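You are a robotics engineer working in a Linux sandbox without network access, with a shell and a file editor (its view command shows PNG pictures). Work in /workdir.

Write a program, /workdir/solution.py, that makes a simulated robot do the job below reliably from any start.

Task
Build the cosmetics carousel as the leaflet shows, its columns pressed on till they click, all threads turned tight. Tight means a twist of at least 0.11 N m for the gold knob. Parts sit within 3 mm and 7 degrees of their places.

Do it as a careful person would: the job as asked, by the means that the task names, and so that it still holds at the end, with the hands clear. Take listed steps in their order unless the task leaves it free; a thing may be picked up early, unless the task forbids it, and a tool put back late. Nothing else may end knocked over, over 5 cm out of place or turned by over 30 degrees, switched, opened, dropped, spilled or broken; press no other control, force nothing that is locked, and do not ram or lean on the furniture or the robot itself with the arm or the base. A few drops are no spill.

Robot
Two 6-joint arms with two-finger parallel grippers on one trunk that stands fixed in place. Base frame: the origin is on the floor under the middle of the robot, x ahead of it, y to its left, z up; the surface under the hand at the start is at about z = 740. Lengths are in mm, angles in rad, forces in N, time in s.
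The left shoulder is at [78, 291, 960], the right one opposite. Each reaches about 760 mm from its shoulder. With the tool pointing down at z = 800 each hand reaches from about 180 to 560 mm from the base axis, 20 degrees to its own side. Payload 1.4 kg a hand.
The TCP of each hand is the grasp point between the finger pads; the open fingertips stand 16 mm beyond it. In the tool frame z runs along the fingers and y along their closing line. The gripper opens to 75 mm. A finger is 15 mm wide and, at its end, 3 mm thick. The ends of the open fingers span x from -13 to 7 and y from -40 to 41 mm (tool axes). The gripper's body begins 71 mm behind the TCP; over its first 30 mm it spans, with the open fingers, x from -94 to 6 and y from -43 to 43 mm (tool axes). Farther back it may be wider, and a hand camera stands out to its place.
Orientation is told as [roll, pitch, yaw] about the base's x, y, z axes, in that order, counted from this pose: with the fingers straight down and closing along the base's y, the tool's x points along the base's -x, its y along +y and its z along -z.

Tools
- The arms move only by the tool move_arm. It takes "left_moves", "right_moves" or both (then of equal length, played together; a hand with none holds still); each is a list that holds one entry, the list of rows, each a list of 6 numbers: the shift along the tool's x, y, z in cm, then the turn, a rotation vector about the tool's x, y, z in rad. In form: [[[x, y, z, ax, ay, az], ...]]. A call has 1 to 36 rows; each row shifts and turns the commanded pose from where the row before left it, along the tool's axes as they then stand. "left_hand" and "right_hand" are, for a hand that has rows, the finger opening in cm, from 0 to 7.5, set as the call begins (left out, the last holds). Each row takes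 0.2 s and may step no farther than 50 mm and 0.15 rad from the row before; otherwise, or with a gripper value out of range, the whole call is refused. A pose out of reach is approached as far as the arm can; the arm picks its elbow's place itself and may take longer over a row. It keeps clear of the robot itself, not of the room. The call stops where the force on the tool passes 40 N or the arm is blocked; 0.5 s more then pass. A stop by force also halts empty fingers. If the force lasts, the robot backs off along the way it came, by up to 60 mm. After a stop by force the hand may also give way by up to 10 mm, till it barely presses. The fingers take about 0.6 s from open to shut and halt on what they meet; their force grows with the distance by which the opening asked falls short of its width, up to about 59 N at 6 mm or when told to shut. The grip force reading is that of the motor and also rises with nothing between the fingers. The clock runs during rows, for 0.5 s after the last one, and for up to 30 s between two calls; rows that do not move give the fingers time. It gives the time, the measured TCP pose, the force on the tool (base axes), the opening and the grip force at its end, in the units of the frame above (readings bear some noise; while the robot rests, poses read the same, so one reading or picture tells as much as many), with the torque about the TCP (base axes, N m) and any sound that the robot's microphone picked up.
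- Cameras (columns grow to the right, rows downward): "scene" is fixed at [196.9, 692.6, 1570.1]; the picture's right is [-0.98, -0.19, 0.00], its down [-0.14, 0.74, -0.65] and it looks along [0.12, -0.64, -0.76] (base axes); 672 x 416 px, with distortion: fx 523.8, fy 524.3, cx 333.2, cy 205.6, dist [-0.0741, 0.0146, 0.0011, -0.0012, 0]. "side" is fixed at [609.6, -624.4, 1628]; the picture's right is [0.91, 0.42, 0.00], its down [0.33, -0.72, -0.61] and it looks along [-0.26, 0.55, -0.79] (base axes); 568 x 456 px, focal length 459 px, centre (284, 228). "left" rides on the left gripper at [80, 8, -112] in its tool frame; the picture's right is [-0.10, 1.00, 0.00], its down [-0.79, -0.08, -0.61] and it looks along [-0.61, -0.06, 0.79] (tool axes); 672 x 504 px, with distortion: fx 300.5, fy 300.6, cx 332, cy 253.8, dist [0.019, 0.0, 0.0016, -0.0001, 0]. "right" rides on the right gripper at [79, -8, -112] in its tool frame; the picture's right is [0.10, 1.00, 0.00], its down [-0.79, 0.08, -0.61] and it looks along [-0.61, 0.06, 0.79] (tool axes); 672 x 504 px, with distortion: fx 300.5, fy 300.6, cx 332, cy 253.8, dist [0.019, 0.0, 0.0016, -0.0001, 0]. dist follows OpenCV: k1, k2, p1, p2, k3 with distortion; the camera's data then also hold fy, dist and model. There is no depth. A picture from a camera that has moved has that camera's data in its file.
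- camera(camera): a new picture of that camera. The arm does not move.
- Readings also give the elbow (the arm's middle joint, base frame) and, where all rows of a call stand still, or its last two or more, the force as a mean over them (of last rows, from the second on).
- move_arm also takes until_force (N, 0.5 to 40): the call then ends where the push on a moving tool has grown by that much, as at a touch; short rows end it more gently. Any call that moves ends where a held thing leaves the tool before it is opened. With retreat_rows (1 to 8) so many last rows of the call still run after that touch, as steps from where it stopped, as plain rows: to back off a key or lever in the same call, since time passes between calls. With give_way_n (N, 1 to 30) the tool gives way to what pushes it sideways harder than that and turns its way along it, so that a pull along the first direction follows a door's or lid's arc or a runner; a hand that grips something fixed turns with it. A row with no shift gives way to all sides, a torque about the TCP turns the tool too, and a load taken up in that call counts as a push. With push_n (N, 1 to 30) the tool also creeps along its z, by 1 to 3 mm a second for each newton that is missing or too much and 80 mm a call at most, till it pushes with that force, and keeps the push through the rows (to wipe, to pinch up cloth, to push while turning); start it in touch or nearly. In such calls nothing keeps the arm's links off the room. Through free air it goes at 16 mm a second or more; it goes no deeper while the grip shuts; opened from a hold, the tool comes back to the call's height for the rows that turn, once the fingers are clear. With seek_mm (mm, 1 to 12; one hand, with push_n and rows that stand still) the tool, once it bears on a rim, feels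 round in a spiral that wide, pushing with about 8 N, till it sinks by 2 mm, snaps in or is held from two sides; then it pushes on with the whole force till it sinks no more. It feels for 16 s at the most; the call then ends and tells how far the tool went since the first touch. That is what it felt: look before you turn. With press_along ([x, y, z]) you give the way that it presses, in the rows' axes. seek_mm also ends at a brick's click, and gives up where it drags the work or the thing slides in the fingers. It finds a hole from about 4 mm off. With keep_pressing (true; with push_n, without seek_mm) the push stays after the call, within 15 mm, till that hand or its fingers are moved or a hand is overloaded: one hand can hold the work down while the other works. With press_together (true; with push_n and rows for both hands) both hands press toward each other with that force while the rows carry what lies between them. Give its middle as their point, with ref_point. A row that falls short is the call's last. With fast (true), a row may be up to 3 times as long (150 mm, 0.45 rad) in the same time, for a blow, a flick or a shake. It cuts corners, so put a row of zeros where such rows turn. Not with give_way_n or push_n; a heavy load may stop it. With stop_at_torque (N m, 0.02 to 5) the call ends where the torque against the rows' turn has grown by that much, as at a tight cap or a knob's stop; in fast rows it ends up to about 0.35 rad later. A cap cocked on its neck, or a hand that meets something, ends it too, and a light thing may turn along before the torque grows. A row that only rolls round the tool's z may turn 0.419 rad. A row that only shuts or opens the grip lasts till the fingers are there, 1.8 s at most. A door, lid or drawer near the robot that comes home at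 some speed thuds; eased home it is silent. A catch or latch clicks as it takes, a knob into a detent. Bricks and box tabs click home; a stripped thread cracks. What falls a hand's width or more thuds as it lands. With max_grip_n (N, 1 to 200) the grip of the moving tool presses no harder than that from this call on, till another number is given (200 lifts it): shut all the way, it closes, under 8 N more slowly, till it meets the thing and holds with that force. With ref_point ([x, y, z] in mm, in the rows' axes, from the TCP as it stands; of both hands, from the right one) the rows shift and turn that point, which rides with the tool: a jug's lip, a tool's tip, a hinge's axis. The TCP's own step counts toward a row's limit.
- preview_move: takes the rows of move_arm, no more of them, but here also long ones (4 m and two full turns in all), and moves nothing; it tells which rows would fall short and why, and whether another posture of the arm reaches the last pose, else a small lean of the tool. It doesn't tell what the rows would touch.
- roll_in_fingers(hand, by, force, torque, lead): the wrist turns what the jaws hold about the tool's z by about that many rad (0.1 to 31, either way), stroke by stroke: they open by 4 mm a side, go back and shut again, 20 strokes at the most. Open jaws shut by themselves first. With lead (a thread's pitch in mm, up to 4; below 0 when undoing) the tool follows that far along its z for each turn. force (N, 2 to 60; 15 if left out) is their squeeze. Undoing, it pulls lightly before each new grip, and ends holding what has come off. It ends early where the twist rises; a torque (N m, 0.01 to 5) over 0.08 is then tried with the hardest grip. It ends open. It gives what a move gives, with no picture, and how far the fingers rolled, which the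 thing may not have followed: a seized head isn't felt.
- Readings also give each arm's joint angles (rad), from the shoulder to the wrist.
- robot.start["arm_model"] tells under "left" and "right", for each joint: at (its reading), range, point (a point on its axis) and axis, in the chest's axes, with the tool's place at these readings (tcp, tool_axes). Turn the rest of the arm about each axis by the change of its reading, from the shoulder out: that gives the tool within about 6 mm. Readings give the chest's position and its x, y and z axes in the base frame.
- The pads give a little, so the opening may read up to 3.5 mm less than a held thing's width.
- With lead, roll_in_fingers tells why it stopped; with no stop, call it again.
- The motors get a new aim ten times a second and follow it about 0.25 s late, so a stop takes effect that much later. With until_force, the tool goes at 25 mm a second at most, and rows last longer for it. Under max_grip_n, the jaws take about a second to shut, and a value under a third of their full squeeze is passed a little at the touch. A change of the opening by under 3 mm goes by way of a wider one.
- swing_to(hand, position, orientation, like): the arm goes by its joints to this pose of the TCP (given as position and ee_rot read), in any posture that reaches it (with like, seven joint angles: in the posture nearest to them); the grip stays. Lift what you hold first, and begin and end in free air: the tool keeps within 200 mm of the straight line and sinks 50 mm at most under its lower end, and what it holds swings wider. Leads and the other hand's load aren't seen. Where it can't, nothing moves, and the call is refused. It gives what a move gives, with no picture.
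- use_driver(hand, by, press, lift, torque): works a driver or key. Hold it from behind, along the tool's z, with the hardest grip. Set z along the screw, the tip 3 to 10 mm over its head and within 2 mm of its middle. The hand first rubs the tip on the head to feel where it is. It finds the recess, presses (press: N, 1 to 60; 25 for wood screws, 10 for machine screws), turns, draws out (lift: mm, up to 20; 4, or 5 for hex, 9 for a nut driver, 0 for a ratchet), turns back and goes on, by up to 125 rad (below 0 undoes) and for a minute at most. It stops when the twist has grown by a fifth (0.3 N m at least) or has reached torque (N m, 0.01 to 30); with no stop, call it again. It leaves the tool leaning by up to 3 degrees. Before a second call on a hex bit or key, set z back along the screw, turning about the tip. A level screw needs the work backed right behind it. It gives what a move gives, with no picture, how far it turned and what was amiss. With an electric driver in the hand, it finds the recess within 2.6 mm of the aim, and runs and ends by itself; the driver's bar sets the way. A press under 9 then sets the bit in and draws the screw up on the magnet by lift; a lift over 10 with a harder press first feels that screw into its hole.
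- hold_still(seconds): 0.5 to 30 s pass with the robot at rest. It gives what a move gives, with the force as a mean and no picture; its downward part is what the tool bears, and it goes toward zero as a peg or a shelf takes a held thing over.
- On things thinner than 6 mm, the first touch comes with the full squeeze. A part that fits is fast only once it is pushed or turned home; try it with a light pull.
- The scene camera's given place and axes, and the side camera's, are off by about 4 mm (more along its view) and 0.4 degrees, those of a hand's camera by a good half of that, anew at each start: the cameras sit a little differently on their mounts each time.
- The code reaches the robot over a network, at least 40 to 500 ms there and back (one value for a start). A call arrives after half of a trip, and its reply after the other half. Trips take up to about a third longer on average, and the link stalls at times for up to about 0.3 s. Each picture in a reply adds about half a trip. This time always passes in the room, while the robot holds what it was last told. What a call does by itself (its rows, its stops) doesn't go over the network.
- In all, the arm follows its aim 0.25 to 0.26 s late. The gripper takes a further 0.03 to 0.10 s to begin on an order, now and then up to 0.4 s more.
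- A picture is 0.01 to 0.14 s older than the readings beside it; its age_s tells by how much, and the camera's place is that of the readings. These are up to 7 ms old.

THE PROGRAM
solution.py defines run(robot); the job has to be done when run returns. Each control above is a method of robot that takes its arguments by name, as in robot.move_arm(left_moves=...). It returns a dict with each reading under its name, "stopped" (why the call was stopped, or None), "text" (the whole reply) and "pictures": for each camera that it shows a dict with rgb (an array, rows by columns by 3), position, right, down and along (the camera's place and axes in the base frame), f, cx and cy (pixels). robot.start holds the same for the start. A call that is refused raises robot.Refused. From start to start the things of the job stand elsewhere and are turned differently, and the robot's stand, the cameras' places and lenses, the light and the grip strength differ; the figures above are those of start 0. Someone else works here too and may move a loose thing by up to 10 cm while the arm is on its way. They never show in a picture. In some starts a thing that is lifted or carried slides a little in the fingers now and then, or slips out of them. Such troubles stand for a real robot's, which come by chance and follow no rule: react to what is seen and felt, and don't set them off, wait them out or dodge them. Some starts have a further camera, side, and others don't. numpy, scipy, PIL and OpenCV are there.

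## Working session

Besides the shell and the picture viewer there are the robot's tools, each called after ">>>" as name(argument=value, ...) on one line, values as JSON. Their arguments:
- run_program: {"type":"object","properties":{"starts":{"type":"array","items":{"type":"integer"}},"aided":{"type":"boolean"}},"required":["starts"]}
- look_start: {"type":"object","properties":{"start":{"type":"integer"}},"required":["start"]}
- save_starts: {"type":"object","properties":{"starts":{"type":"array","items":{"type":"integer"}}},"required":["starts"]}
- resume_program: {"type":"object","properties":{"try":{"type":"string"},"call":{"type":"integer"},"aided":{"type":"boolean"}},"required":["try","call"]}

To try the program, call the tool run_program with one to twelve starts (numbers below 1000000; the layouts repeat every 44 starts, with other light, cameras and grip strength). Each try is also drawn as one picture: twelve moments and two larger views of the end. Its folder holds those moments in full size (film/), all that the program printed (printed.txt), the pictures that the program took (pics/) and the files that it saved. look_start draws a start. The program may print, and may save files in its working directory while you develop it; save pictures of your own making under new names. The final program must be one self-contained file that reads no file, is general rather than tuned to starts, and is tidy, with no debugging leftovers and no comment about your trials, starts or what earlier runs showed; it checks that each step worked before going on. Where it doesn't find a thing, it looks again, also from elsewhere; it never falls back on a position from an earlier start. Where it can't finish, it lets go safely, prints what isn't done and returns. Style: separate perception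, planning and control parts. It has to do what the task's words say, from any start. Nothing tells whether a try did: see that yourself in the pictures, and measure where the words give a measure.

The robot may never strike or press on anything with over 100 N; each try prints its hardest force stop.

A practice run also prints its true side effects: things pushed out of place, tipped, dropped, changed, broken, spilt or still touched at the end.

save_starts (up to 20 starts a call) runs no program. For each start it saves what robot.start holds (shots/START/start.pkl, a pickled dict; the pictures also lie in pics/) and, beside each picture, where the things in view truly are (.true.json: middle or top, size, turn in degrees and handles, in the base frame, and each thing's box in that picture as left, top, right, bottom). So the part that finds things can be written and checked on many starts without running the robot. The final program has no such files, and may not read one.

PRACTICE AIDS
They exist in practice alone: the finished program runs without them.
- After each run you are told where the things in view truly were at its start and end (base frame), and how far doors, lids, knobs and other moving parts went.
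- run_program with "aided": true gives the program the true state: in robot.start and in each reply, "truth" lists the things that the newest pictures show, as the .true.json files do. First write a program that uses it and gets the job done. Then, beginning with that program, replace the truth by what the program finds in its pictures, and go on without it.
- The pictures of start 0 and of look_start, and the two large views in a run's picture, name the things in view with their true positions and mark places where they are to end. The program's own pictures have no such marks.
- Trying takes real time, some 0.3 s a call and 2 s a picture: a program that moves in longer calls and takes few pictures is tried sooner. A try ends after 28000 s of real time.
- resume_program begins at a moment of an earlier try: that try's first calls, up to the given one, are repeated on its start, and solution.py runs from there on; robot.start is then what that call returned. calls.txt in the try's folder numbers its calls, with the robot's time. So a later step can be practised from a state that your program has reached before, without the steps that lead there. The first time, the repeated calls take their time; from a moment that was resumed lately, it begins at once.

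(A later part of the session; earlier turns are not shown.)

```bash
cd /workdir; sed -n 361,710p dev/src/d_perception.py
```

```text
    """A part in the room. Its pose is in the base frame, or in the tool's axes while it is held."""
    kind: Kind
    state: slice  # its place in the scene's covariance
    pose: np.ndarray = None
    holder: str = None
    base: "Thing" = None  # what it sits on
    seat: np.ndarray = None  # where it belongs on that
    seen: bool = False  # whether the newest picture showed it
    misses: int = 0  # how many pictures in a row should have shown it and did not

    @property
    def shape(self):
        return self.kind.shape

    @property
    def lost(self):
        return self.pose is None or self.misses >= 2

    @property
    def confirmed(self):
        """Whether the newest picture showed the thing, or at least what it sits on."""
        return self.seen or bool(self.base) and self.base.seen and not self.lost

    @property
    def seated(self):
        place = self.base.pose @ self.seat
        miss = twist_between(place, turned_like(self.pose, place, self.kind.period if self.base.kind.period else 0))
        return norm(miss[:3]) < 3 and norm(miss[3:]) < np.radians(7)


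class Belief:
    """The arms' errors and all things' poses, with one Kalman filter over all of it."""

    def __init__(self, arms, pictures):
        self.arms, self.things = arms, []
        self.linkages, self.states, self.postures = {}, {}, {}
        count = len(ERROR_MEAN)
        for i, (side, arm) in enumerate(arms.items()):
            mount = inverse(arm.nominal.tool(arm.q)) @ camera_pose(pictures[side])
            self.linkages[side] = Linkage(side, mount, ERROR_MEAN)
            self.states[side], self.postures[side] = slice(i * count, (i + 1) * count), arm.q
        self.covariance = np.diag(np.tile(ERROR_SPREAD, 2) ** 2)

    def add(self, kind, base=None, seat=None):
        size = len(self.covariance)
        self.covariance = np.pad(self.covariance, (0, 6))
        self.things.append(Thing(kind, slice(size, size + 6), base=base, seat=seat))
        return self.things[-1]

    def drift(self, side, q):
        """What was learnt of an arm's drift fades as the arm moves to another posture."""
        moved = np.maximum(np.abs(q - self.postures[side]) - 0.001, 0)
        if moved.any():
            keep = np.exp(-moved / 0.15 - norm(moved) / 0.8)
            drift = np.arange(len(self.covariance))[self.states[side]][DRIFT]
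            self.covariance[drift] *= keep[:, None]
            self.covariance[:, drift] *= keep
            self.covariance[drift, drift] += (1 - keep ** 2) * ERROR_SPREAD[DRIFT] ** 2
            change = np.zeros(len(ERROR_MEAN))
            change[DRIFT] = (keep - 1) * self.linkages[side].errors[DRIFT]
            self.linkages[side], self.postures[side] = self.linkages[side].corrected(change), q

    def tool(self, side):
        """Where the tool truly is."""
        arm = self.arms[side]
        self.drift(side, arm.q)
        return self.linkages[side].tool(arm.q, arm.slack)

    def pose(self, thing):
        return self.tool(thing.holder) @ thing.pose if thing.holder else thing.pose

    def held(self, side):
        return next((thing for thing in self.things if thing.holder == side), None)

    def stack(self, thing):
        """The thing and all that sits on it."""
        return [thing] + [upper for rider in self.things if rider.base is thing for upper in self.stack(rider)]

    def bodies(self, but=()):
        known = [thing for thing in self.things if thing.pose is not None and thing not in but]
        return [(thing.shape, self.pose(thing)) for thing in known] + [(PLATFORM, np.eye(4))]

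    def put(self, thing, pose, spread):
        """Forgets a thing's past and takes a new pose for it and its stack. That pose is as uncertain
        as spread says, and as the thing that it sits on."""
        thing.pose, thing.misses = pose, 0
        follow = lever(origin(thing.base.pose), origin(pose)) if thing.base else np.zeros((6, 6))
        source = (thing.base or thing).state
        self.covariance[thing.state] = follow @ self.covariance[source]
        self.covariance[:, thing.state] = self.covariance[:, source] @ follow.T
        self.loosen([thing], spread)
        for rider in self.things:
            if rider.base is thing:
                self.put(rider, pose @ rider.seat, [0.6, 0.5, 0.3, 0.03, 0.01, 0.01])

    def loosen(self, things, spread):
        """Allows that the things have moved as one body, by a twist of this spread about the first
        one's origin, or about the fingertips that hold it."""
        centre = PAD if things[0].holder else origin(things[0].pose)
        motion = np.zeros((len(self.covariance), 6))
        for thing in things:
            motion[thing.state] = lever(centre, origin(thing.pose)) * spread
        self.covariance += motion @ motion.T

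    def spin(self, things, angle):
        """Takes in that the things have turned about the first one's axis."""
        centre = origin(things[0].pose)
        for thing in things:
            thing.pose = spun(thing.pose, centre, angle)
        self.loosen(things, [1, 1, 0.1, 0.003, 0.003, 0.03])

    def surprise(self, rows, values):
        return values @ np.linalg.solve(rows @ self.covariance @ rows.T + np.eye(len(rows)), values)

    def learn(self, rows, values):
        """Takes in that rows times the belief's error equals values, with noise of size one."""
        cross = self.covariance @ rows.T
        gain = cross @ np.linalg.inv(rows @ cross + np.eye(len(rows)))
        change = gain @ values
        self.covariance -= gain @ cross.T
        self.covariance = (self.covariance + self.covariance.T) / 2
        for side, state in self.states.items():
            self.linkages[side] = self.linkages[side].corrected(change[state])
        for thing in self.things:
            if thing.pose is not None:
                thing.pose = twisted(thing.pose, change[thing.state])

    def level(self, thing):
        """Takes in that a thing stands flat on the mat or the table, if the pictures agree. They tell the
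        shiny knob's lean only roughly."""
        rows = np.zeros((3, len(self.covariance)))
        rows[:, thing.state][:, 2:5] = np.diag([1 / 0.2, 1 / 0.002, 1 / 0.002])
        tip = np.cross(thing.pose[:3, 2], UP)[:2] / 0.002
        options = [np.r_[(top - thing.pose[2, 3]) / 0.2, tip] for top in (MAT_TOP, TABLE_TOP)]
        values = min(options, key=norm) if thing.shape.size < 56 else options[0]
        if lean_of(thing.pose) < 0.25 and (thing.kind is KNOB and thing.pose[2, 3] < MAT_TOP + 8
                                           or self.surprise(rows, values) < 16):
            self.learn(rows, values)

    def slopes(self, side, q, slack):
        """Map the belief's error to the twists of an arm's camera and of its tool."""
        self.drift(side, q)
        linkage = self.linkages[side]
        variants = [linkage] + [linkage.corrected(step) for step in 1e-5 * np.eye(len(ERROR_MEAN))]
        tools = np.array([variant.tool(q, slack) for variant in variants])
        cameras = tools @ twisted(linkage.mount, [variant.errors[MOUNT] for variant in variants])
        slopes = np.zeros((2, 6, len(self.covariance)))
        slopes[:, :, self.states[side]] = [twist_between(p[0], p[1:]).T / 1e-5 for p in (cameras, tools)]
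        return slopes


class Scene(Belief):
    """Keeps the belief up to date from the hand cameras' pictures."""

    def __init__(self, arms, pictures):
        super().__init__(arms, pictures)
        self.mat = self.camera_slopes = None
        self.tool_slopes = {}

    def view(self, side, picture):
        other = self.arms[OTHER[side]]
        balls = robot_balls(self.linkages[other.side], other.q, other.gap)
        return View(picture, self.arms[side], self.linkages[side], balls)

    def focus(self, view):
        """Prepares to measure in a view."""
        self.camera_slopes, self.tool_slopes[view.side] = self.slopes(view.side, view.q, view.slack)
        for side, arm in self.arms.items():
            if side != view.side and self.held(side):
                self.tool_slopes[side] = self.slopes(side, arm.q, arm.slack)[1]
        view.locate(self.linkages[view.side])

    def apparent(self, view, thing):
        """Maps the belief's error to the twist by which the thing seems off in this view."""
        at = origin(self.pose(thing))
        rows = -lever(view.eye, at) @ self.camera_slopes
        rows[:, thing.state] = np.eye(6)
        if thing.holder:
            tool = self.tool(thing.holder)
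            rows += lever(origin(tool), at) @ self.tool_slopes[thing.holder]
            rows[:, thing.state] = axes_of(tool)
        return rows

    def track(self, view, thing, guess=None, tolerance=1):
        """Measures a thing near where it is believed or guessed to be. Gives the Fit, and learns
        from it if it is good and agrees with the belief."""
        apparent, believed = self.apparent(view, thing), self.pose(thing)
        doubt = np.diag(np.repeat([0.4, 0.004], 3) ** 2)
        if guess is None:
            guess, doubt = believed, doubt + 2 * apparent @ self.covariance @ apparent.T
        bodies = self.bodies(but=[thing])
        fit = Fit(thing.shape, guess, doubt, [view], bodies)
        tolerance *= 2 if thing.shape.colour in FAINT else 1
        thing.seen = False
        least_support, least_shown = (0.5, 0.2) if fit.spread < 5 else (0.62, 0.3)
        if fit.support > least_support and fit.shown > least_shown and view.tinted(thing.shape, fit.pose, bodies):
            rows, values = fit.rows @ apparent, fit.values + fit.rows @ twist_between(believed, guess)
            thing.seen = self.surprise(rows / tolerance, values / tolerance) < 30
            if thing.seen:
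                self.learn(rows / tolerance, values / tolerance)
                view.locate(self.linkages[view.side])
        return fit

    def follow_spin(self, view):
        """Finds out whether the carousel has spun on its foot, which its round edges don't tell."""
        tray = next(thing for thing in self.things if thing.kind is LARGE_TRAY)
        if not tray.base:
            return False
        carousel, shape = self.stack(tray), Shape(tray.shape.colour)
        for part in carousel:
            shape.join(part.shape, inverse(tray.pose) @ part.pose)
        tangent = unit(np.cross(UP, shape.edges[:, :3]))
        shape.edges = shape.edges[(np.abs(np.sum(tangent * shape.edges[:, 3:6], axis=1)) < 0.99)
                                  & (np.sum(shape.edges[:, 6:9] * shape.edges[:, 9:12], axis=1) < 0.5)]
        doubt, bodies = np.diag([1, 1, 1, 0.005, 0.005, 0.06]) ** 2, self.bodies(but=carousel)
        unspun = Fit(shape, tray.pose, doubt, [view], bodies)
        if unspun.shown < 0.3 or unspun.support > 0.55:
            return False
        fits = [Fit(shape, pose, doubt, [view], bodies) for pose in tray.pose @ turn(Z, np.radians(range(-40, 41, 10)))]
        best = max(fits, key=lambda fit: fit.support * min(1, fit.shown / unspun.shown)
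                   - 0.15 * abs(yaw_of(inverse(tray.pose) @ fit.pose)))
        if best.support < max(0.55, unspun.support + 0.15):
            return False
        self.spin(carousel, yaw_of(inverse(tray.pose) @ best.pose))
        return True

    def follow_slide(self, view, thing):
        """Looks for a held thing in the poses into which it could have slid between the fingers."""
        tool, bodies = self.tool(thing.holder), self.bodies(but=[thing])
        sink, swing = grid([0, 6, 12], 0.15 * np.arange(-5, 6))
        slides = shift(PAD - np.outer(sink, unit(tool[2, :3] * [1, 0, 1]))) @ turn(Y, swing) @ shift(-PAD)
        spread = axes_of(tool) @ lever(PAD, origin(thing.pose)) * [3, 1, 3, 0.02, 0.08, 0.02]
        fits = [Fit(thing.shape, pose, spread @ spread.T, [view], bodies) for pose in tool @ slides @ thing.pose]
        fits = [fit for fit in fits if fit.support > 0.65 and fit.shown > 0.3 and view.tinted(thing.shape, fit.pose, bodies)]
        if fits:
            self.put(thing, inverse(tool) @ max(fits, key=lambda fit: fit.support).pose, SLIDE)
            self.track(view, thing)

    def observe(self, view):
        """Measures all that a new view shows, allowing more leeway where a thing is not found at once."""
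        self.focus(view)
        things = [thing for thing in self.things if thing.pose is not None]
        distance = {thing: norm(origin(self.pose(thing)) - view.eye) for thing in things}
        things.sort(key=lambda thing: distance[thing] / thing.shape.size)
        for thing in things:
            self.loosen([thing], np.repeat([0.06, 0.06 / thing.shape.size], 3))
        shown = {thing: self.track(view, thing).shown for thing in things}
        if self.follow_spin(view):
            shown = {thing: self.track(view, thing).shown for thing in things}
        for thing in things:
            plain = shown[thing] > (0.2 if thing.holder else 0.5) and distance[thing] < 250 + 3 * thing.shape.size
            for leeway in (0.6, 2, 5):
                if plain and not thing.seen:
                    before = self.covariance.copy()
                    tipping = leeway if thing.holder or thing.base else 0.6
                    self.loosen(self.stack(thing), [leeway, leeway, tipping, 0.02 * tipping, 0.03 * tipping, 0.03 * leeway])
                    self.track(view, thing)
                    if not thing.seen:
                        self.covariance = before
            if plain and thing.holder and not thing.seen:
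                self.follow_slide(view, thing)
            thing.misses = 0 if thing.seen else thing.misses + plain

    def find_fingers(self, side, picture):
        """Learns how the camera sits on the hand from where the picture shows the fingers."""
        view = self.view(side, picture)
        view.beside_fingers[:HAND_ROW] = 1
        self.focus(view)
        tool = self.tool(side)
        apparent = self.tool_slopes[side] - lever(view.eye, origin(tool)) @ self.camera_slopes
        fit = Fit(fingers_shape(self.arms[side].gap), tool, 2 * apparent @ self.covariance @ apparent.T, [view], [])
        if fit.support > 0.6 and self.surprise(fit.rows @ apparent, fit.values) < 30:
            self.learn(fit.rows @ apparent, fit.values)

    def calibrate(self, views):
        """Finds the arms' larger errors from the large parts, each found anew in every view. What is
        kept serves only as a starting point: the belief is left as uncertain as before."""
        prior = self.covariance.copy()
        marks = [thing for thing in self.things if thing.kind in (FOOT, LARGE_TRAY, MEDIUM_TRAY, PLATE)]
        for view in views:
            view.locate(self.linkages[view.side])
        sightings = []
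        for thing in marks:
            fits = [detect(thing.kind, [view], self.bodies(), self.mat) for view in views]
            fits = [fit for fit in fits if fit and fit.support > 0.66 and lean_of(fit.pose) < 0.25]
            for fit in fits:
                if np.mean([norm(origin(other.pose - fit.pose)) < 80 for other in fits]) > 0.5:
                    sightings.append((fit.support, thing, fit.views[0], inverse(fit.views[0].pose) @ fit.pose))
        for tolerance in (8, 2):
            unplaced = list(marks)
            for _, thing, view, relative in sorted(sightings, key=lambda sighting: -sighting[0]):
                self.focus(view)
                pose = view.pose @ relative
                if thing in unplaced:
                    unplaced.remove(thing)
                    flat = shift([*pose[:2, 3], MAT_TOP]) @ turn(Z, yaw_of(pose))
                    self.put(thing, flat, [50, 50, 0.3 * tolerance, 0.01, 0.01, 0.3])
                period = thing.kind.period / (2 if thing.kind is PLATE else 1)
                self.track(view, thing, turned_like(pose, thing.pose, period), tolerance)
            self.covariance = prior.copy()
        for thing in marks:
            thing.pose, thing.seen = None, False

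    def measure(self, things, views, tolerance):
        """Measures things in earlier views, which also tells where those were taken from."""
        for view in views:
            self.focus(view)
            for thing in things:
                self.track(view, thing, tolerance=tolerance)

    def search(self, things, views, levels=(MAT_TOP,)):
        """Looks for things, each with its stack, all over the views; measures and gives those that it finds."""
        found = []
        self.measure([thing for thing in self.things if not thing.lost and not thing.holder], views, 2)
        for thing in things:
            bodies = self.bodies(but=self.stack(thing) + [other for other in self.things if other.lost])
            fit = detect(self.stack_kind(thing), views, bodies, self.mat, levels)
            if fit:
                pose = stem_turned(fit.pose, fit.views) if thing.kind is KNOB else fit.pose
                if thing.kind in (PLATE, SMALL_TRAY):
                    pose = hub_turned(thing.kind, pose, fit.views, bodies)
                self.put(thing, pose, np.repeat([2, min(0.1, 2 / thing.shape.size)], 3))
                found.append(thing)
        self.measure(found, views, 1.5)
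        for thing in found:
            self.level(thing)
        return found

    def stack_shape(self, thing):
        shape = Shape(thing.shape.colour).join(thing.shape, np.eye(4))
        for rider in self.things:
            if rider.base is thing:
                shape.join(self.stack_shape(rider), rider.seat)
        return shape.done()

    def stack_kind(self, thing):
        """How a thing looks with its stack. The large tray hides the foot."""
        kind = replace(thing.kind, shape=self.stack_shape(thing))
        for rider in self.things:
            if rider.base is thing and rider.kind is LARGE_TRAY:
                kind.shape.colour, kind.rests = rider.shape.colour, resting(AROUND)
                kind.blob = np.add(rider.kind.blob, [rider.seat[2, 3], 0, 0])
        return kind
```

```bash
cd /workdir; cat dev/src/e_planning.py
```

```text
# ======================================================================================
# Planning
# ======================================================================================

LEAFLET_GAP, LEAFLET_SLOPE, WALL_GAP = 38.0, 1.0, 170.0  # how the room closes in beyond the mat
BRUSH = 1.5  # how far a plan may take the fingertips into the mat or the table
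BACK_OFF = 45.0  # how far the open hand stands back from a grip
LEAST_LIFT = 10.0  # how far the arm must at least be able to raise a loose thing
FLAT_GRIP = 5.5  # how far above its middle the fingers take a divider that lies flat
HEEDED = 30.0  # things farther off than this are no concern
REGRIP_COST = 6.0
STROKE_STEP = 0.1
RIM_RADIUS, RIM_HEIGHT, RIM_THICKNESS = 41.0, 1.0, 4.4  # where the brush plate is held; rather low, so as not to lift it


def opening(width):
    """How far the fingers open for a thing of this width."""
    return min(75.0, width + (17 if width > 10 else 13))


def symmetries(kind):
    return turn(Z, np.arange(0, 2 * np.pi - 0.01, kind.period or np.pi / 12))


def grips(kind):
    """The ways to hold a kind of part: each a width, tool poses in the part's axes, and a drawback."""
    (height, width, _), (end, _, top) = kind.hold, kind.shape.corners.max(axis=0)
    all_round = pointing(0, np.radians(np.arange(-180, 180, 3.75 if kind is KNOB else 7.5))) @ shift(-PAD)
    from_above = all_round[all_round[:, 2, 2] < -0.3]
    ways = [(width, rise(height) @ (all_round if kind in (*COLUMNS, KNOB) else from_above), 0)]
    if kind in COLUMNS:
        ways += [(width, rise(0.6 * height) @ all_round, 0.2), (width, rise(6) @ all_round, 1),
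                 (14, rise(top - 1.5) @ from_above, 1.5)]
    if kind in DIVIDERS:
        flat = shift([0, -FLAT_GRIP, top / 2]) @ turn(X, QUARTER)
        ways += [(width, shift([14 - end, 0, height + 2]) @ from_above, 0.5), (top, flat @ from_above[1::2], 3)]
    if kind is LOW_DIVIDER:
        ways.append((2 * end, flat @ turn(Z, QUARTER) @ from_above[1::2], 3))
    if kind is KNOB:
        ways.append((15, rise(2) @ all_round[all_round[:, 2, 2] > 0.6], 2))
    if kind is SHORT_COLUMN:
        end_to_end = shift(kind.shape.centre) @ turn(X, [[QUARTER], [-QUARTER]]) @ all_round
        ways.append((49, end_to_end.reshape(-1, 4, 4), 1))
    return ways


def shortest_way(costs, start, goal):
    """The nodes along the cheapest way through a table of costs; None if there is no way."""
    total, before = dijkstra(np.where(np.isfinite(costs), costs + 1e-6, 0), indices=start, return_predecessors=True)
    if np.isinf(total[goal]):
        return None
    way = [goal]
    while way[0] != start:
        way.insert(0, before[way[0]])
    return way


@dataclass
class Transfer:
    """How to pick a thing up, and where to set it down for a new grip if it can't go straight home."""
    side: str
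    grip: np.ndarray
    width: float
    skew: float = 0.0  # by how much the hand comes askew; the thing turns square as the fingers close
    spare: float = 0.0  # how much wider than usual the fingers open
    stopover: np.ndarray = None

    def tool(self, pose):
        """The tool's pose for taking the thing at this pose."""
        tool = pose @ self.grip
        return spun(tool, placed(tool, [PAD])[..., 0, :], self.skew) if self.skew else tool

    @property
    def span(self):
        return self.width + self.spare + 38 * abs(self.skew)


class Planner:
    """Chooses grips, postures and routes. It moves nothing."""

    def __init__(self, scene):
        self.scene = scene
        self.ghosts = []
        self.shunned = {side: [] for side in SIDES}  # poses of the tool at which something went wrong

    @contextmanager
    def imagining(self, poses, ghosts=()):
        """Lets plans be made as if things had other poses, or further bodies stood there."""
        actual = {thing: thing.pose for thing in poses}
        for thing in poses:
            thing.pose = poses[thing]
        self.ghosts = list(ghosts)
        yield
        self.ghosts = []
        for thing in poses:
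            thing.pose = actual[thing]

    def azimuth(self, side, point):
        return np.arctan2(*(point - origin(self.scene.linkages[side].base))[1::-1])

    def posture(self, side, radius, inward, height, heading=0.0, tilt=0.15):
        """A posture told from the arm's own base, with angles counted toward the robot's middle."""
        linkage, sense = self.scene.arms[side].nominal, -SIDES[side]
        over_base = shift([*origin(linkage.base)[:2], height]) @ turn(Z, sense * inward)
        return linkage.solve(over_base @ shift([radius, 0, 0]) @ pointing(sense * heading, tilt))

    def parked(self, side):
        return self.posture(side, 250, -0.5, 1030)

    def overlook(self, side, spot, heading):
        """A posture well above everything from which the hand's camera has a spot of the table before it."""
        linkage = self.scene.arms[side].nominal
        for height, tilt in itertools.product((190, 270, 350), np.arange(0.1, 1.2, 0.1)):
            turned = pointing(self.azimuth(side, spot) + heading, tilt)
            q = linkage.solve(shift(spot) @ turned @ shift([30, 0, -height / np.cos(tilt) - 30 * np.tan(tilt)]))
            if joint_room(q) > 0.1 and self.room(*robot_balls(linkage, q, 75)).min() > 20:
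                return q
        return self.parked(side)

    def room(self, centres, radii, ignore=()):
        """How far each ball stays from the table, the leaflets, the wall and the things."""
        mat, mat_pose = self.scene.mat
        height = centres[..., 2] - TABLE_TOP
        short = mat.corners[:, 0].max() - (centres - origin(mat_pose)) @ mat_pose[:3, 0]
        leaflet = (short + LEAFLET_GAP) * np.sin(LEAFLET_SLOPE) + height * np.cos(LEAFLET_SLOPE)
        room = np.min([height + BRUSH, leaflet, short + WALL_GAP], axis=0)
        for shape, pose in self.scene.bodies(but=ignore) + self.ghosts + [(mat, rise(-BRUSH) @ mat_pose)]:
            corners, margin = placed(pose, shape.corners), (radii + HEEDED)[..., None]
            near = np.all((centres > corners.min(axis=0) - margin) & (centres < corners.max(axis=0) + margin), -1)
            if near.any():
                room[near] = np.minimum(room[near], shape.distance(placed(inverse(pose), centres[near])))
        return np.minimum(room - radii, HEEDED)

    def clearance(self, side, q, gap, load=None, ignore=(), other_q=None, berth=10):
        """How far each ball of an arm stays from everything, from a berth round the other arm, and from
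        where the robot would stop it as too near itself."""
        arm, other = self.scene.arms[side], self.scene.arms[OTHER[side]]
        centres, radii = robot_balls(self.scene.linkages[side], q, gap, load)
        room = self.room(centres, radii, [*ignore, self.scene.held(side)])
        other_posture = (other.q, other.gap) if other_q is None else (other_q, 0)
        others, other_radii = robot_balls(self.scene.linkages[other.side], *other_posture)
        apart = (cdist(centres.reshape(-1, 3), others) - other_radii).min(axis=1).reshape(room.shape)
        as_read = PLATFORM.distance(robot_balls(arm.nominal, q, gap, load)[0]) - 5 * (radii < 15)
        palm = PLATFORM.distance(placed(arm.nominal.tool(q), PALM)) - 12
        return np.concatenate([np.min([room, apart - radii - berth, as_read - radii], axis=0), palm], axis=-1)

    def strain(self, side, tools, gap, ignore=(), dip=0.2):
        """How awkward each pose of the tool is; infinite where the arm can't take it, or where the
        fingers point down by less than dip."""
        strain = np.full(tools.shape[:-2], np.inf)
        able = tools[..., 2, 2] < -dip
        q = self.scene.linkages[side].solve(tools[able])
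        able[able] = within = joint_room(q) > 0.04
        q = q[within]
        cost = (np.arccos(-tools[able][:, 2, 2].clip(-1, 1)) / 0.7) ** 2 + 0.15 * norm(q[:, 4:]) ** 2
        cost += np.exp(-joint_room(q) / 0.15)
        cost += (6 + 18 * q[:, 3] ** 2) * np.exp((JOINT_LOW[2] - q[:, 2]) / 0.22)  # a stretched arm shakes
        for batch in batches(len(q), 250):
            room = self.clearance(side, q[batch], gap, None, ignore, self.parked(OTHER[side]))
            overlap = np.interp(room.min(axis=1), [-2.5, -0.5], [12, 0], left=np.inf)
            cost[batch] += overlap + 0.15 * np.exp(-room.clip(0) / 6).sum(axis=1)
        strain[able] = cost
        return strain

    def handling(self, side, thing, tools, width, lift, dip=0.2):
        """How awkward it is to take or leave the thing with each pose of the tool."""
        cost = self.strain(side, tools, opening(width), [thing], dip)
        for station, gap in ((tools, width), (tools @ rise(-BACK_OFF), opening(width)), (rise(lift) @ tools, width)):
            able = np.isfinite(cost)
            cost[able] += 0.2 * self.strain(side, station[able], gap, [thing], dip)
        for tool in self.shunned[side]:
            cost += 4 * np.exp(-np.sum(((tools - tool) / [0.5, 0.5, 0.5, 80]) ** 2, axis=(-2, -1)))
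        return cost

    def options(self, thing, places, lift, skew=0.0, roll=0.0, high=0.0):
        """The cost of each kind of grip at each place, and those grips as they suit the first place.
        The hand may come askew, or rolled about its own axis, or take hold higher up than it should."""
        costs, transfers = [], []
        turns = inverse(places[0]) @ rise(high) @ places[0] @ symmetries(thing.kind)
        for side, (width, poses, drawback) in itertools.product(SIDES, grips(thing.kind)):
            every = Transfer(side, turns @ poses[:, None] @ turn(Z, roll), width, skew * (width < 30))
            cost = np.concatenate([self.handling(side, thing, every.tool(places[batch, None, None]), every.span, lift)
                                   for batch in batches(len(places), 12)])
            costs.append(cost.min(axis=2) + drawback + 4 * abs(skew) + 40 * abs(roll) + 0.4 * high)
            transfers += [replace(every, grip=alike[best]) for alike, best in zip(every.grip, cost[0].argmin(axis=1))]
        return np.hstack(costs), transfers

    def pickings(self, thing, lift, pressed=False):
        """The cost of each kind of grip on the thing where it is, and those grips. If there is none, the
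        planner is pressed to consider poorer ones."""
        skews = rolls = highs = (0,)
        if thing.kind in COLUMNS:
            skews = (0, 0.35, -0.35) + int(abs(thing.pose[2, 2]) < 0.8) * (0.7, -0.7, 1, -1)
            highs = (0, 5) if lean_of(thing.pose) > 0.8 else (0,)
        if thing.kind is KNOB:
            highs = (0, 3.5)
        if pressed and thing.kind in (KNOB, *DIVIDERS):
            rolls, highs = 0.15 * np.arange(-4, 5), (0, 2, 3.5)
        costs, transfers = zip(*(self.options(thing, thing.pose[None], lift, *variant)
                                 for variant in itertools.product(skews, rolls, highs)))
        costs = np.vstack(costs)
        if np.isinf(costs.min()) and not pressed and not thing.base:
            return self.pickings(thing, LEAST_LIFT, pressed=True)
        return costs.min(axis=0), [transfers[best][i] for i, best in enumerate(costs.argmin(axis=0))]

    def stopovers(self, thing):
        """Poses in which the thing could rest on free parts of the mat, in easy reach if possible."""
        mat, mat_pose = self.scene.mat
        size = thing.shape.size
        half_x, half_y = mat.corners.max(axis=0)[:2] - 0.5 * size - 15
        spots = placed(mat_pose, np.transpose(grid(np.linspace(-half_x, half_x, 21),
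                                                   np.linspace(-half_y, half_y, 45), [MAT_TOP + 3])))
        free = np.min([shape.distance(placed(inverse(pose) @ rise([0, 25]), spots))
                       for shape, pose in self.scene.bodies(but=[thing]) + self.ghosts], axis=(0, 1)) - size
        chosen = []
        for side in 5 * list(SIDES):
            reach = norm((spots - origin(self.scene.linkages[side].base))[:, :2])
            merit = np.where(free > 4, np.minimum(free, 50) - 0.15 * np.abs(reach - 380), -np.inf)
            if free.max() > 4:
                chosen.append(spots[merit.argmax()] - 3 * UP)
                free[norm(spots - chosen[-1]) < 80] = 0
        rests = resting(range(0, 360 if thing.kind in DIVIDERS else 90, 30))
        if thing.kind in (*COLUMNS, KNOB):
            rests = np.r_[rests, resting(AROUND[::2], [90]), resting(range(0, 90, 30), [180])]
        if thing.kind in DIVIDERS and lean_of(self.scene.pose(thing)) > 0.5:
            rests = np.r_[rests[:6], resting(AROUND[::2], [90], [0, 90])]
        return (shift(np.reshape(chosen, (-1, 1, 3))) @ grounded(thing.shape, rests)).reshape(-1, 4, 4)

    def transfer(self, thing, goals, lift):
        """The first step of the best way to bring the thing to one of the goals; None if there is none."""
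        costs, transfers = self.pickings(thing, lift)
        places, costs = [thing.pose, goals[0]], np.array([costs, self.options(thing, goals, lift)[0].min(axis=0)])
        if costs.sum(axis=0).min() > (8 if thing.kind in DIVIDERS else 2) * REGRIP_COST:
            places = np.r_[places, self.stopovers(thing)]
            costs = np.r_[costs, self.options(thing, places, 25)[0][2:]]
        hops = np.array([(cost + costs).min(axis=1) for cost in costs]) + REGRIP_COST
        way = shortest_way(hops, 0, 1)
        if way is None:
            return None
        best = transfers[np.argmin(costs[0] + costs[way[1]])]
        return replace(best, stopover=places[way[1]] if len(way) > 2 else None)

    def in_the_way(self, thing, tower):
        """Whether a tower that is yet to be built would cover the thing, or make it hard to take."""
        apart = norm(placed(inverse(tower[1]) @ thing.pose, thing.shape.corners)[:, :2]).min()
        with self.imagining({}, [tower]):
            later = self.pickings(thing, 25)[0].min()
        return apart < tower[0].corners[:, 0].max() + 7 or later > self.pickings(thing, 25)[0].min() + REGRIP_COST

    def feasible(self, thing, goals, lift, poses):
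        """Whether a thing could be taken where it is and left at a goal, if others had these poses."""
        with self.imagining(poses):
            return np.isfinite(self.pickings(thing, lift)[0].min() + self.options(thing, goals, lift)[0].min())

    def asides(self, thing, tower):
        """Transfers to where the thing is out of the tower's way, those first that leave it handiest."""
        now, transfers = self.pickings(thing, 25)
        with self.imagining({}, [tower]):
            places = np.r_[[thing.pose], self.stopovers(thing)]
            there = self.options(thing, places, 25)[0]
        costs = (now + there).min(axis=1) + there.min(axis=1) + REGRIP_COST * lean_of(places)
        return [replace(transfers[np.argmin(now + there[i])], stopover=places[i])
                for i in np.argsort(costs) if i and np.isfinite(costs[i])]

    def turning(self, thing, goals, lift, carousel):
        """The first part of a turn of the carousel that makes the thing's goals on it much easier to
        reach, and a grip on the carousel's top part to do that with; None if there is none."""
        top, centre = carousel[0], origin(carousel[0].pose)
        width, holds, _ = grips(top.kind)[0]
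        holds = np.concatenate(symmetries(top.kind)[:, None] @ holds)
        sides = [side for side in SIDES if side != thing.holder]
        taking = None if thing.holder else self.pickings(thing, lift)[0]

        def turned(angle):
            return self.imagining({part: spun(part.pose, centre, angle) for part in carousel})

        def reaching(angle):
            with turned(angle):
                if thing.holder:
                    return self.leavings(thing, spun(goals, centre, angle), lift)[0].min()
                leaving = self.options(thing, spun(goals, centre, angle), lift)[0]
                return min((taking + leaving).min(), 3 * (leaving.min() + REGRIP_COST))

        def holding(angle):
            with turned(angle):
                return np.array([self.handling(side, top, top.pose @ holds, width, 0) for side in sides])

        if reaching(0) < 1.3 * REGRIP_COST:
            return None
        whole = min(np.arange(-7, 8) * 0.42, key=lambda angle: reaching(angle) + abs(angle) + 2 * bool(angle))
        for angle in whole / np.arange(1, 5) if whole and np.isfinite(reaching(whole)) else ():
            costs = holding(0) + holding(angle / 2) + holding(angle)
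            if costs.min() < 8 * REGRIP_COST:
                side, hold = np.unravel_index(costs.argmin(), costs.shape)
                return angle, Transfer(sides[side], holds[hold], width)
        return None

    def screwing(self, knob):
        """How one hand holds the brush plate by its rim while the other strokes the knob round as far as
        it can: the hold, and the stroke as the tool's poses about the knob's head. None if there is no way."""
        plate, head = knob.base, placed(knob.pose, [KNOB.hold[0] * UP])[0]
        heading, roll = grid(np.radians(AROUND), [QUARTER, -QUARTER])
        pinches = rise(RIM_HEIGHT) @ pointing(heading, QUARTER) @ turn(Z, roll) @ shift(-PAD - RIM_RADIUS * UP)
        best, best_score = None, -np.inf
        for side, other in OTHER.items():
            headings = self.azimuth(side, head) + STROKE_STEP * np.arange(16, -17, -1)
            tilts = np.radians(np.arange(0, 76, 7.5))
            turns = pointing(headings, tilts[:, None]) @ shift(-MID_PAD)
            q = self.scene.linkages[side].solve(shift(head) @ turns)
            able = (joint_room(q) > 0.15) & (q[..., 2] > 0.7)
            holds = Transfer(other, pinches, RIM_THICKNESS, spare=10)
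            costs = self.handling(other, plate, holds.tool(plate.pose), holds.span, 0, dip=-0.2)
            for pinch, cost in zip(pinches[np.isfinite(costs)], costs[np.isfinite(costs)]):
                free, holding = able.copy(), self.scene.linkages[other].solve(plate.pose @ pinch)
                free[able] = self.clearance(side, q[able], opening(KNOB.hold[1]), None, [knob], holding, 5).min(axis=1) > 3
                for tilt, row, free_row in zip(tilts, turns, free):
                    stretches = np.cumsum(~free_row)
                    stroke = row[free_row & (stretches == np.bincount(stretches, free_row).argmax())]
                    score = np.log(len(stroke) + 1) - 0.5 * tilt ** 2 - 0.1 * cost
                    if len(stroke) > 6 and score > best_score:
                        best, best_score = (replace(holds, grip=pinch), stroke), score
        return best

    def leavings(self, thing, goals, lift):
        """The cost of leaving a held thing, as it sits in the fingers, in each way at each goal; and those poses."""
        poses = np.array(goals)[:, None] @ symmetries(thing.kind)
        width = self.scene.arms[thing.holder].gap + 2
        tools = poses @ inverse(thing.pose)
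        return np.minimum(self.handling(thing.holder, thing, rise(3) @ tools, width, lift - 3),
                          self.strain(thing.holder, rise(lift) @ tools, width) + 30), poses

    def placing(self, thing, goals, lift):
        """The best of the goals for a held thing, and its index."""
        cost, poses = self.leavings(thing, goals, lift)
        best = np.unravel_index(cost.argmin(), cost.shape)
        return (poses[best], best[0]) if np.isfinite(cost[best]) else (None, None)

    def straight(self, side, q, by):
        """Postures that shift the tool along a straight line, as far as it reaches."""
        linkage = self.scene.linkages[side]
        line = linkage.solve(shift(np.linspace(0, 1, 7)[:, None] * by) @ linkage.tool(q))
        return np.r_[[q], line[1:][np.cumprod(joint_room(line[1:]) > 0.02) > 0]]

    def route(self, side, goal, gap, sidesteps=(0,)):
        """Postures that lead the arm and what it holds to the goal, clear of everything; or None."""
        linkage, start = self.scene.linkages[side], self.scene.arms[side].q
        load = self.scene.held(side)
        nodes = [start, goal, self.parked(side)]
        detours = np.transpose(grid([0, -60, -150], sidesteps, [0, 35, 80, 150, 240]))[1:]
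        for tool in linkage.tool(np.array([start, goal])):
            nodes.extend(linkage.solve(shift(placed(turn(Z, self.azimuth(side, origin(tool))), detours)) @ tool))
        nodes = np.array(nodes[:2] + [q for q in nodes[2:] if joint_room(q) > 0.04])
        tightest = min(0.0, self.clearance(side, nodes[:2], gap, load).min() - 1)
        lengths = cdist(*[nodes * [500, 500, 450, 250, 180, 100]] * 2)
        costs, checked = lengths + 60, set()
        while way := shortest_way(costs, 0, 1):
            unchecked = set(itertools.pairwise(way)) - checked
            if not unchecked:
                return nodes[way[1:]]
            for a, b in unchecked:
                postures = np.linspace(nodes[a], nodes[b], int(lengths[a, b] / 15) + 3)
                room = self.clearance(side, postures, gap, load).min(axis=1)
                crowding = 25 * lengths[a, b] * np.mean((1 - room / HEEDED) ** 3)
                costs[a, b] += crowding if room.min() > tightest else np.inf
            checked |= unchecked
        return self.route(side, goal, gap, (0, -110, 110)) if len(sidesteps) == 1 else None

    def viewpoint(self, view, points, turns, near, used=(), along=np.zeros(3)):
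        """A posture from which the hand that took this view would see the points well: with one of the
        tool's turns, not far from the posture near, away from eyes already used, and looking along a
        given line if it can. None if none does."""
        side, arm, linkage = view.side, self.scene.arms[view.side], self.scene.linkages[view.side]
        load, middle = self.scene.held(side), points.mean(axis=0)
        mask = view.beside_fingers.copy()
        if load:
            view.cover(mask, placed(linkage.tool(view.q) @ load.pose, load.shape.corners))
        mask = cv2.blur(mask, (41, 41), borderType=cv2.BORDER_CONSTANT)
        across, down, distance = grid([-0.75, -0.4, 0, 0.4, 0.75], [-0.55, -0.3, 0], [170, 220, 280, 360, 460])
        sights = unit(np.c_[across, down, np.ones(len(down))]) * distance[:, None]
        tools = (shift(middle) @ turns[:, None] @ shift(-placed(linkage.mount, sights))).reshape(-1, 4, 4)
        q = linkage.solve(tools)
        q = q[joint_room(q) > 0.06]
        q = q[self.clearance(side, q, arm.gap, load, berth=45).min(axis=1, initial=HEEDED) > 18]
        if not len(q):
            return None
        cameras, other = linkage.camera(q), self.scene.arms[OTHER[side]]
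        eyes = origin(cameras)
        shown = sample(mask, view.project(placed(view.pose @ inverse(cameras), points)))
        shown *= ~behind(*robot_balls(self.scene.linkages[other.side], other.q, other.gap), eyes, points)
        cost = norm(eyes - middle) / 300 + 0.35 * norm(q - near) - 1.5 * np.abs(unit(eyes - middle) @ along)
        for eye in used:
            cost += 1.5 * np.exp(-(norm(unit(eyes - middle) - unit(eye - middle)) / 0.3) ** 2)
        best = np.argsort(cost - 3 * shown.mean(axis=1))[:60]
        for i, (shape, pose) in itertools.product(best, self.scene.bodies(but=[load])):
            if shape.distance(placed(inverse(pose), [middle]))[0] > 5:
                local = placed(inverse(pose), np.r_[[eyes[i]], points])
                shown[i] *= ~shape.hides(local[0], local[1:])
        if not load:
            cost[best] += 2 * (self.clearance(side, np.linspace(arm.q, q[best], 8)[2:], arm.gap).min(axis=(0, 2)) < 5)
        return q[min(best, key=lambda i: cost[i] - 3 * shown[i].mean())]

    def last_turns(self, side, carried, goal, girth):
        """How the shoulder's lift and the wrist alone must turn to bring a pose that the tool carries
        to the goal. girth tells how much its turn about the upright counts."""
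        arm, linkage = self.scene.arms[side], self.scene.linkages[side]
        joints, weight = [1, 3, 4, 5], np.array([1, 1, 1, 10, 10, girth])
        change = np.zeros(6)
        for _ in range(3):
            pose = linkage.tool(arm.q + change, arm.slack) @ carried
            rows = linkage.jacobian(arm.q + change, origin(pose))[:, joints] * weight[:, None]
            miss = twist_between(pose, goal) * weight
            change[joints] += np.linalg.solve(rows.T @ rows + 25 * np.eye(4), rows.T @ miss - 25 * change[joints])
        return change
```

```bash
cd /workdir; sed -n 1,330p dev/src/f_control.py
```

```text
# ======================================================================================
# Control
# ======================================================================================

ROW_SHIFT, ROW_TURN, CALL_ROWS = 48.0, 0.145, 36
FRICTION = np.array([9.7, 5.9, 8.0, 15, 16.5, 17.5]) / 1e3  # how far a moving joint trails its aim
LOAD_FRICTION = np.array([0, 1.63, 1.8, 4, 4, 0]) / 1e3  # and how much more for each N m that it bears
PULSE_GAIN = np.array([0.8, 0.8, 0.8, 1.25, 1.25, 1.25])
GRIP_TOLERANCE = np.array([1, 0.004, 1, 0.005, 0.005, 0.012])
HOVER, ENTERED = 6.0, 4.0  # how far a part is above its entry before it goes in, and below it once it is caught
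EMPTY_GAP = 1.5
LIGHT_FORCE, CLICK_FORCES = 4.0, (8, 13, 18, 24)
KNOB_SEAT = 19.85  # its height on the brush plate
THREAD_LENGTH, THREAD_TURN = 7.5, 38.0  # how far it sinks on its stud, and in how many rad
LAST_TURN = 2.5  # this much of that is done in short steps, feeling for the seat
SCREWING_GRIP, TIGHTENING_GRIP = 14, 26  # these slip before the thread can strip
TIGHT = 0.16  # N m
SEARCH_PATTERN = [(0, 0), (0, 0), (0, 1), (0, -1), (1, 0), (-1, 0)]


class Trouble(Exception):
    """A step did not work."""


def turn_left(knob):
    """How far the knob has yet to turn, going by its height."""
    return (knob.seat[2, 3] - KNOB_SEAT) / THREAD_LENGTH * THREAD_TURN


class Arm:
    """Drives one arm by its joints, making up for their friction."""

    def __init__(self, robot, side, sounds):
        self.robot, self.side, self.sounds = robot, side, sounds
        self.nominal = Linkage(side)
        self.friction_trim = np.zeros((2, 6))  # for turning up and down
        self.pulse_trim = np.zeros((2, 6))
        self.load = 0.0
        self.slack = np.zeros(6)
        self.q = None
        self.read(robot.start)
        self.aim = self.q.copy()

    def read(self, reply):
        """Takes the readings from a reply. The pose tells the joints more finely than they do."""
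        self.sounds.append(str(reply.get("heard")))
        pose = shift(reply[f"{self.side}_position"])
        pose[:3, :3] = Rotation.from_euler("xyz", reply[f"{self.side}_ee_rot"]).as_matrix()
        pose = pose @ pointing(0, 0)
        j, s = reply[f"{self.side}_joint angles"], -SIDES[self.side]
        q = np.array([s * j[0], j[1], j[3], j[4], s * (j[5] - QUARTER), s * j[6]])
        weight = np.repeat([0.02, 2.5], 3)
        rows = self.nominal.jacobian(q, origin(pose)) * weight[:, None]
        miss = twist_between(self.nominal.tool(q), pose) * weight
        q = q + np.linalg.solve(rows.T @ rows + np.eye(6), rows.T @ miss)
        if self.q is not None:
            self.slack = np.clip(self.slack + (q - self.q) / 0.003, -1, 1)
        self.q = q
        self.gap, self.torque = reply[f"{self.side}_finger_gap"], reply[f"{self.side}_wrist_torque"]

    def resync(self):
        """Makes the commanded pose known again. Rows are steps, so their small errors add up."""
        q = self.q
        pose = self.nominal.tool(q) @ inverse(pointing(0, 0))
        angles = Rotation.from_matrix(pose[:3, :3]).as_euler("xyz")
        with suppress(self.robot.Refused):
            self.read(self.robot.swing_to(hand=self.side, position=origin(pose).tolist(), orientation=angles.tolist()))
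            self.aim = q

    def steps(self, aims):
        """The tool's step from each aim to the next, in its own axes, and each one's size in rows."""
        poses = self.nominal.tool(np.array(aims))
        steps = twist_between(np.eye(4), inverse(poses[:-1]) @ poses[1:])
        return steps, np.maximum(norm(steps[:, :3]) / ROW_SHIFT, norm(steps[:, 3:]) / ROW_TURN)

    def bearing(self, q, force):
        """How far the aim must lead each joint for the fingertips to push with this force."""
        pad = placed(self.nominal.tool(q), [PAD])[0]
        return force @ self.nominal.jacobian(q, pad)[:3] / 1e3 / STIFFNESS

    def play(self, aims, gap=None, **options):
        """Commands one set of joint angles a row."""
        aims = [q + self.bearing(q, self.load * UP) for q in aims]
        rows = [self.aim]
        for aim, size in zip(aims, self.steps([self.aim, *aims])[1]):
            rows.extend(np.linspace(rows[-1], aim, int(1.2 * size if size > 1 else 0) + 2)[1:])
        steps = self.steps(rows)[0] * np.repeat([0.1, 1], 3)
        if gap is not None:
            options[f"{self.side}_hand"] = float(np.clip(gap, 0, 75)) / 10
        for batch in batches(len(steps), CALL_ROWS):
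            options[f"{self.side}_moves"] = [steps[batch].tolist()]
            reply = self.robot.move_arm(**options)
            self.read(reply)
            if reply["stopped"] or any("out of reach" in key for key in reply):
                self.aim = self.q
                self.resync()
                raise Trouble(f"the {self.side} arm stopped: {reply['stopped'] or 'out of reach'}")
        self.aim = rows[-1]

    def friction(self, q, way):
        """How far the aim must lead each joint to keep it going this way."""
        lead = FRICTION + LOAD_FRICTION * np.abs(gravity_load(q))
        return way * (lead + np.where(way > 0, *self.friction_trim))

    def follow(self, legs, gap=None):
        """Runs along legs, each a list of postures and a pace, and comes to rest unstrained."""
        path = [self.q]
        for postures, pace in legs:
            postures = np.array([path[-1], *postures])
            sizes = np.maximum(self.steps(postures)[1],
                               np.abs(np.diff(postures, axis=0)).max(axis=1) / 0.16)
            along = np.r_[0, np.cumsum(sizes + 1e-6)]
            count = int(1.5 * along[-1] / pace) + 2
            eased = along[-1] * (1 - np.cos(np.linspace(0, np.pi, count + 1)[1:])) / 2
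            path.extend(np.transpose([np.interp(eased, along, joint) for joint in postures.T]))
        path = np.array(path)
        way, ways, ahead = np.zeros(6), [], path[-1]
        for q in path[-2::-1]:
            way = np.where(np.abs(ahead - q) > 0.003, np.sign(ahead - q), way)
            ahead = np.clip(ahead, q - 0.003, q + 0.003)
            ways.insert(0, way)
        for i in range(1, len(ways)):
            ways[i] = np.where(ways[i] == 0, ways[i - 1], ways[i])
        aims = path[1:] + self.friction(path[1:], np.array(ways))
        self.play([self.q + 0.9 * self.friction(self.q, ways[0]), *aims, aims[-1], path[-1]], gap)
        way = ways[-1]
        far = np.max((path[-1] - path[-12:]) * way, axis=0) > 0.02
        self.slack = np.where(far, way, self.slack)
        lag = np.clip((path[-1] - self.q) * way, -0.006, 0.006) * far
        self.friction_trim += 0.25 * lag * np.array([way > 0, way < 0])
        self.friction_trim = np.clip(self.friction_trim, -0.008, 0.008)

    def lower(self, angle, tolerance):
        """Turns the shoulder alone down by an angle, aiming farther if it falls short."""
        goal = self.q[1] + angle
        for aim in (goal, goal + 2 * tolerance):
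            if self.q[1] < goal - tolerance:
                self.follow([([np.r_[self.q[0], aim, self.q[2:]]], 0.06)])

    def nudge(self, change, tolerance):
        """Turns joints by a few mrad with short pulses. Friction holds the others where they are."""
        goal, wanted = self.q + change, change != 0
        self.pulse_trim *= 0.8
        for _ in range(5):
            before, left = self.q, (goal - self.q) * wanted
            way = np.sign(left) * (np.abs(left) > tolerance)
            if not way.any() or np.abs(goal - self.q)[~wanted].max() > 0.008:
                return
            lead = 0.8 * self.friction(before, way) + way * np.where(way > 0, *self.pulse_trim)
            pulse = before + lead + PULSE_GAIN * left * np.abs(way)
            self.play([pulse, pulse, before + left * np.abs(way)])
            short = np.clip((goal - self.q) * way, -0.004, 0.004) + 0.002 * ((self.q - before) * way < 0.0005)
            self.pulse_trim = np.clip(self.pulse_trim + 0.6 * short * [way > 0, way < 0], -0.01, 0.012)

    def press(self, q, force):
        """Builds up a force from the posture q and keeps it on."""
        aim = q + self.bearing(q, force)
        self.play([*np.linspace(self.aim, aim, 5)[1:], aim])

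    def relax(self):
        self.play(np.linspace(self.aim, self.q, 4)[1:])

    def stroke(self, postures, push, pace):
        """Turns what the fingers hold while pushing it down; gives the twist that resists at the end."""
        self.load = -push
        self.follow([(postures, pace)])
        self.load = 0.0
        return self.torque[2]

    def grip(self, gap, force=200):
        """Opens or shuts the fingers with the arm at rest."""
        self.read(self.robot.move_arm(**{f"{self.side}_moves": [[[0] * 6]], f"{self.side}_hand": gap / 10},
                                      max_grip_n=force))

    def picture(self):
        reply = self.robot.camera(camera=self.side)
        self.sounds.append(str(reply.get("heard")))
        return reply["pictures"][self.side]


class Hands:
    """The things that the two hands can do: go, look, take, set down, fit."""

    def __init__(self, robot):
        self.sounds = []
        self.arms = {side: Arm(robot, side, self.sounds) for side in SIDES}
        self.scene = Scene(self.arms, robot.start["pictures"])
        self.planner = Planner(self.scene)
        self.views = {}
        self.watcher = None  # the hand that stands watching the other one at work
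        self.screwed, self.tight = 0.0, False  # how far the knob has been turned, and whether it is tight
        for side in SIDES:
            self.scene.find_fingers(side, robot.start["pictures"][side])

    def go(self, side, q, gap=None, then=()):
        """Takes an arm to a posture by a free route, and on along further legs."""
        arm = self.arms[side]
        if q is None or joint_room(q) < 0.02:
            raise Trouble(f"the {side} arm does not reach that far")
        route = self.planner.route(side, q, max(arm.gap, gap or 0))
        if route is None or self.planner.clearance(side, q, arm.gap if gap is None else gap, berth=0).min() < -5:
            self.planner.shunned[side].append(self.scene.linkages[side].tool(q))
            raise Trouble(f"the {side} arm finds no free way")
        pace = 0.65 if self.scene.held(side) else 0.9
        self.watcher = None if self.watcher == side else self.watcher
        arm.resync()
        arm.follow([([stop], pace) for stop in route] + list(then), gap)

    def park(self, side):
        q, self.watcher = self.planner.parked(side), None
        if np.abs(q - self.arms[side].q).max() > 0.1:
            self.go(side, q)

    def free_side(self, point):
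        """The empty hand that is nearer to a point."""
        return min(SIDES, key=lambda side: bool(self.scene.held(side)) - SIDES[side] * point[1] / 1e4)

    def slide(self, side, by, pace=0.3):
        arm = self.arms[side]
        arm.follow([(self.planner.straight(side, arm.q, by), pace)])

    def look(self, side):
        """Takes a picture and learns from it, after one from the other hand if that is watching."""
        if self.watcher == OTHER[side]:
            self.look(self.watcher)
        self.views[side] = view = self.scene.view(side, self.arms[side].picture())
        self.scene.observe(view)
        return view

    def survey(self):
        """Looks over the table with both hands; learns the arms' errors and where everything is."""
        scene, planner, views = self.scene, self.planner, []

        def picture_from(side, q, gap):
            self.arms[side].follow([([q], 0.8)], gap)
            picture = self.arms[side].picture()
            scene.find_fingers(side, picture)
            self.views[side] = scene.view(side, picture)
            views.append(self.views[side])

        for side in SIDES:
            picture_from(side, planner.posture(side, 280, -0.25, 1000, 0, -0.08), 75)
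        for side in SIDES:
            picture_from(side, planner.posture(side, 330, 0.85, 990, -0.5, 0), 75)
            picture_from(side, planner.posture(side, 250, 0.5, 980, 0.3, -0.2), 0)
            picture_from(side, planner.posture(side, 300, 0.0, 990, -0.3, 0.1), 0)
        scene.mat = find_mat(views)
        if scene.mat is None:
            raise Trouble("the mat with the parts is not in sight")
        for side, sense in SIDES.items():
            for x, y, heading in ((70, 250, -0.3), (90, 40, -0.4), (-50, 120, 0.5)):
                spot = placed(scene.mat[1], [[x, sense * y, MAT_TOP]])[0]
                picture_from(side, planner.overlook(side, spot, -sense * heading), 0)
            self.arms[side].follow([([planner.parked(side)], 0.8)])
        views.sort(key=lambda view: view.side)
        scene.calibrate(views)
        loose = [thing for thing in scene.things if not thing.base]
        scene.search([thing for thing in loose if thing.shape.size > 50], views)
        scene.mat = find_mat(views)
        scene.search([thing for thing in loose if thing.lost], views)

    def find(self, thing):
        """Looks for a lost thing: round where it was last seen, then all over the table."""
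        scene, views, sightings = self.scene, [], 0
        spots = [] if thing.pose is None else [origin(thing.pose) * [1, 1, 0] + MAT_TOP * UP] * 3
        table = placed(scene.mat[1], np.transpose(grid([-100, 110], [-390, -130, 130, 390], [MAT_TOP])))
        spots += sorted(table, key=lambda spot: norm(spot - spots[0]) if spots else spot[1])
        for spot, heading in zip(spots, itertools.cycle([0.7, -0.7, 0])):
            side = self.free_side(spot)
            with suppress(Trouble):
                self.park(OTHER[side])
                self.go(side, self.planner.overlook(side, spot, heading), 0)
                views.append(self.look(side))
                sightings = sightings + 1 if thing.seen else 0
                if sightings == 2 or len(views) > 1 and scene.search([thing], views[-5:], LEVELS):
                    return
        for lost in scene.stack(thing):
            lost.pose, lost.seen = None, False
        raise Trouble(f"the {thing.kind.name} is nowhere to be seen")

    def look_closer(self, side, thing, used, along=np.zeros(3)):
        """Looks at a thing from another place than the eyes already used, if the hand can get to one."""
        pose, view = self.scene.pose(thing), self.views[side]
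        turns = pointing(*grid(self.planner.azimuth(side, origin(pose)) + np.array([-0.7, 0, 0.7]), [0.1, 0.6, 1.1]))
        with suppress(Trouble):
            self.go(side, self.planner.viewpoint(view, placed(pose, thing.shape.corners), turns,
                                                 self.arms[side].q, used, along))
            self.look(side)

    def watch(self, thing):
        """Has the free hand watch a held thing from the side, which shows best how it sits in the fingers."""
        side = thing.holder
        self.scene.loosen([thing], 0.35 * SLIDE)
        self.look_closer(OTHER[side], thing, [self.views[side].eye], self.scene.tool(side)[:3, 1])
        self.watcher = OTHER[side] if thing.seen else None

    def poise(self, thing, transfer):
        """Brings the open hand to just before its grip on a thing; gives the tool's pose for that grip."""
        goal = transfer.tool(thing.pose)
        ready = self.scene.linkages[transfer.side].solve(goal @ rise(-BACK_OFF))
        self.go(transfer.side, ready, opening(transfer.span))
        return goal

    def clasp(self, thing, transfer, force=200):
        """Closes a hand's fingers on a thing where it is; gives its pose in the tool's axes just before."""
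        side, scene = transfer.side, self.scene
        arm = self.arms[side]
        for _ in range(2):
            aimed = self.poise(thing, transfer)
            if not thing.base:
                scene.loosen([thing], [1, 1, 0.1, 0.002, 0.002, 1 / thing.shape.size])
            eye = self.look(side).eye
            if not thing.confirmed and not thing.misses:
                self.look_closer(side, thing, [eye])
                aimed = self.poise(thing, transfer) if thing.confirmed else None
            if not thing.confirmed:
                thing.misses += 2
                raise Trouble(f"the {thing.kind.name} is not where it was")
            goal = transfer.tool(thing.pose)
            if norm(origin(goal - aimed)) < 8:
                break
        q = scene.linkages[side].solve(goal)
        if joint_room(q) < 0.02:
            raise Trouble(f"the {thing.kind.name} is out of reach")
        arm.follow([(self.planner.straight(side, q, -0.7 * BACK_OFF * goal[:3, 2])[::-1], 0.22)])
        arrived = norm(origin(scene.tool(side) - goal)) < 10
        if arrived:
            arm.nudge(self.planner.last_turns(side, shift(PAD), goal @ shift(PAD), 30), GRIP_TOLERANCE)
        if arrived and thing.kind in DIVIDERS and transfer.width > thing.kind.hold[1]:
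            arm.press(arm.q, -LIGHT_FORCE * UP)
```

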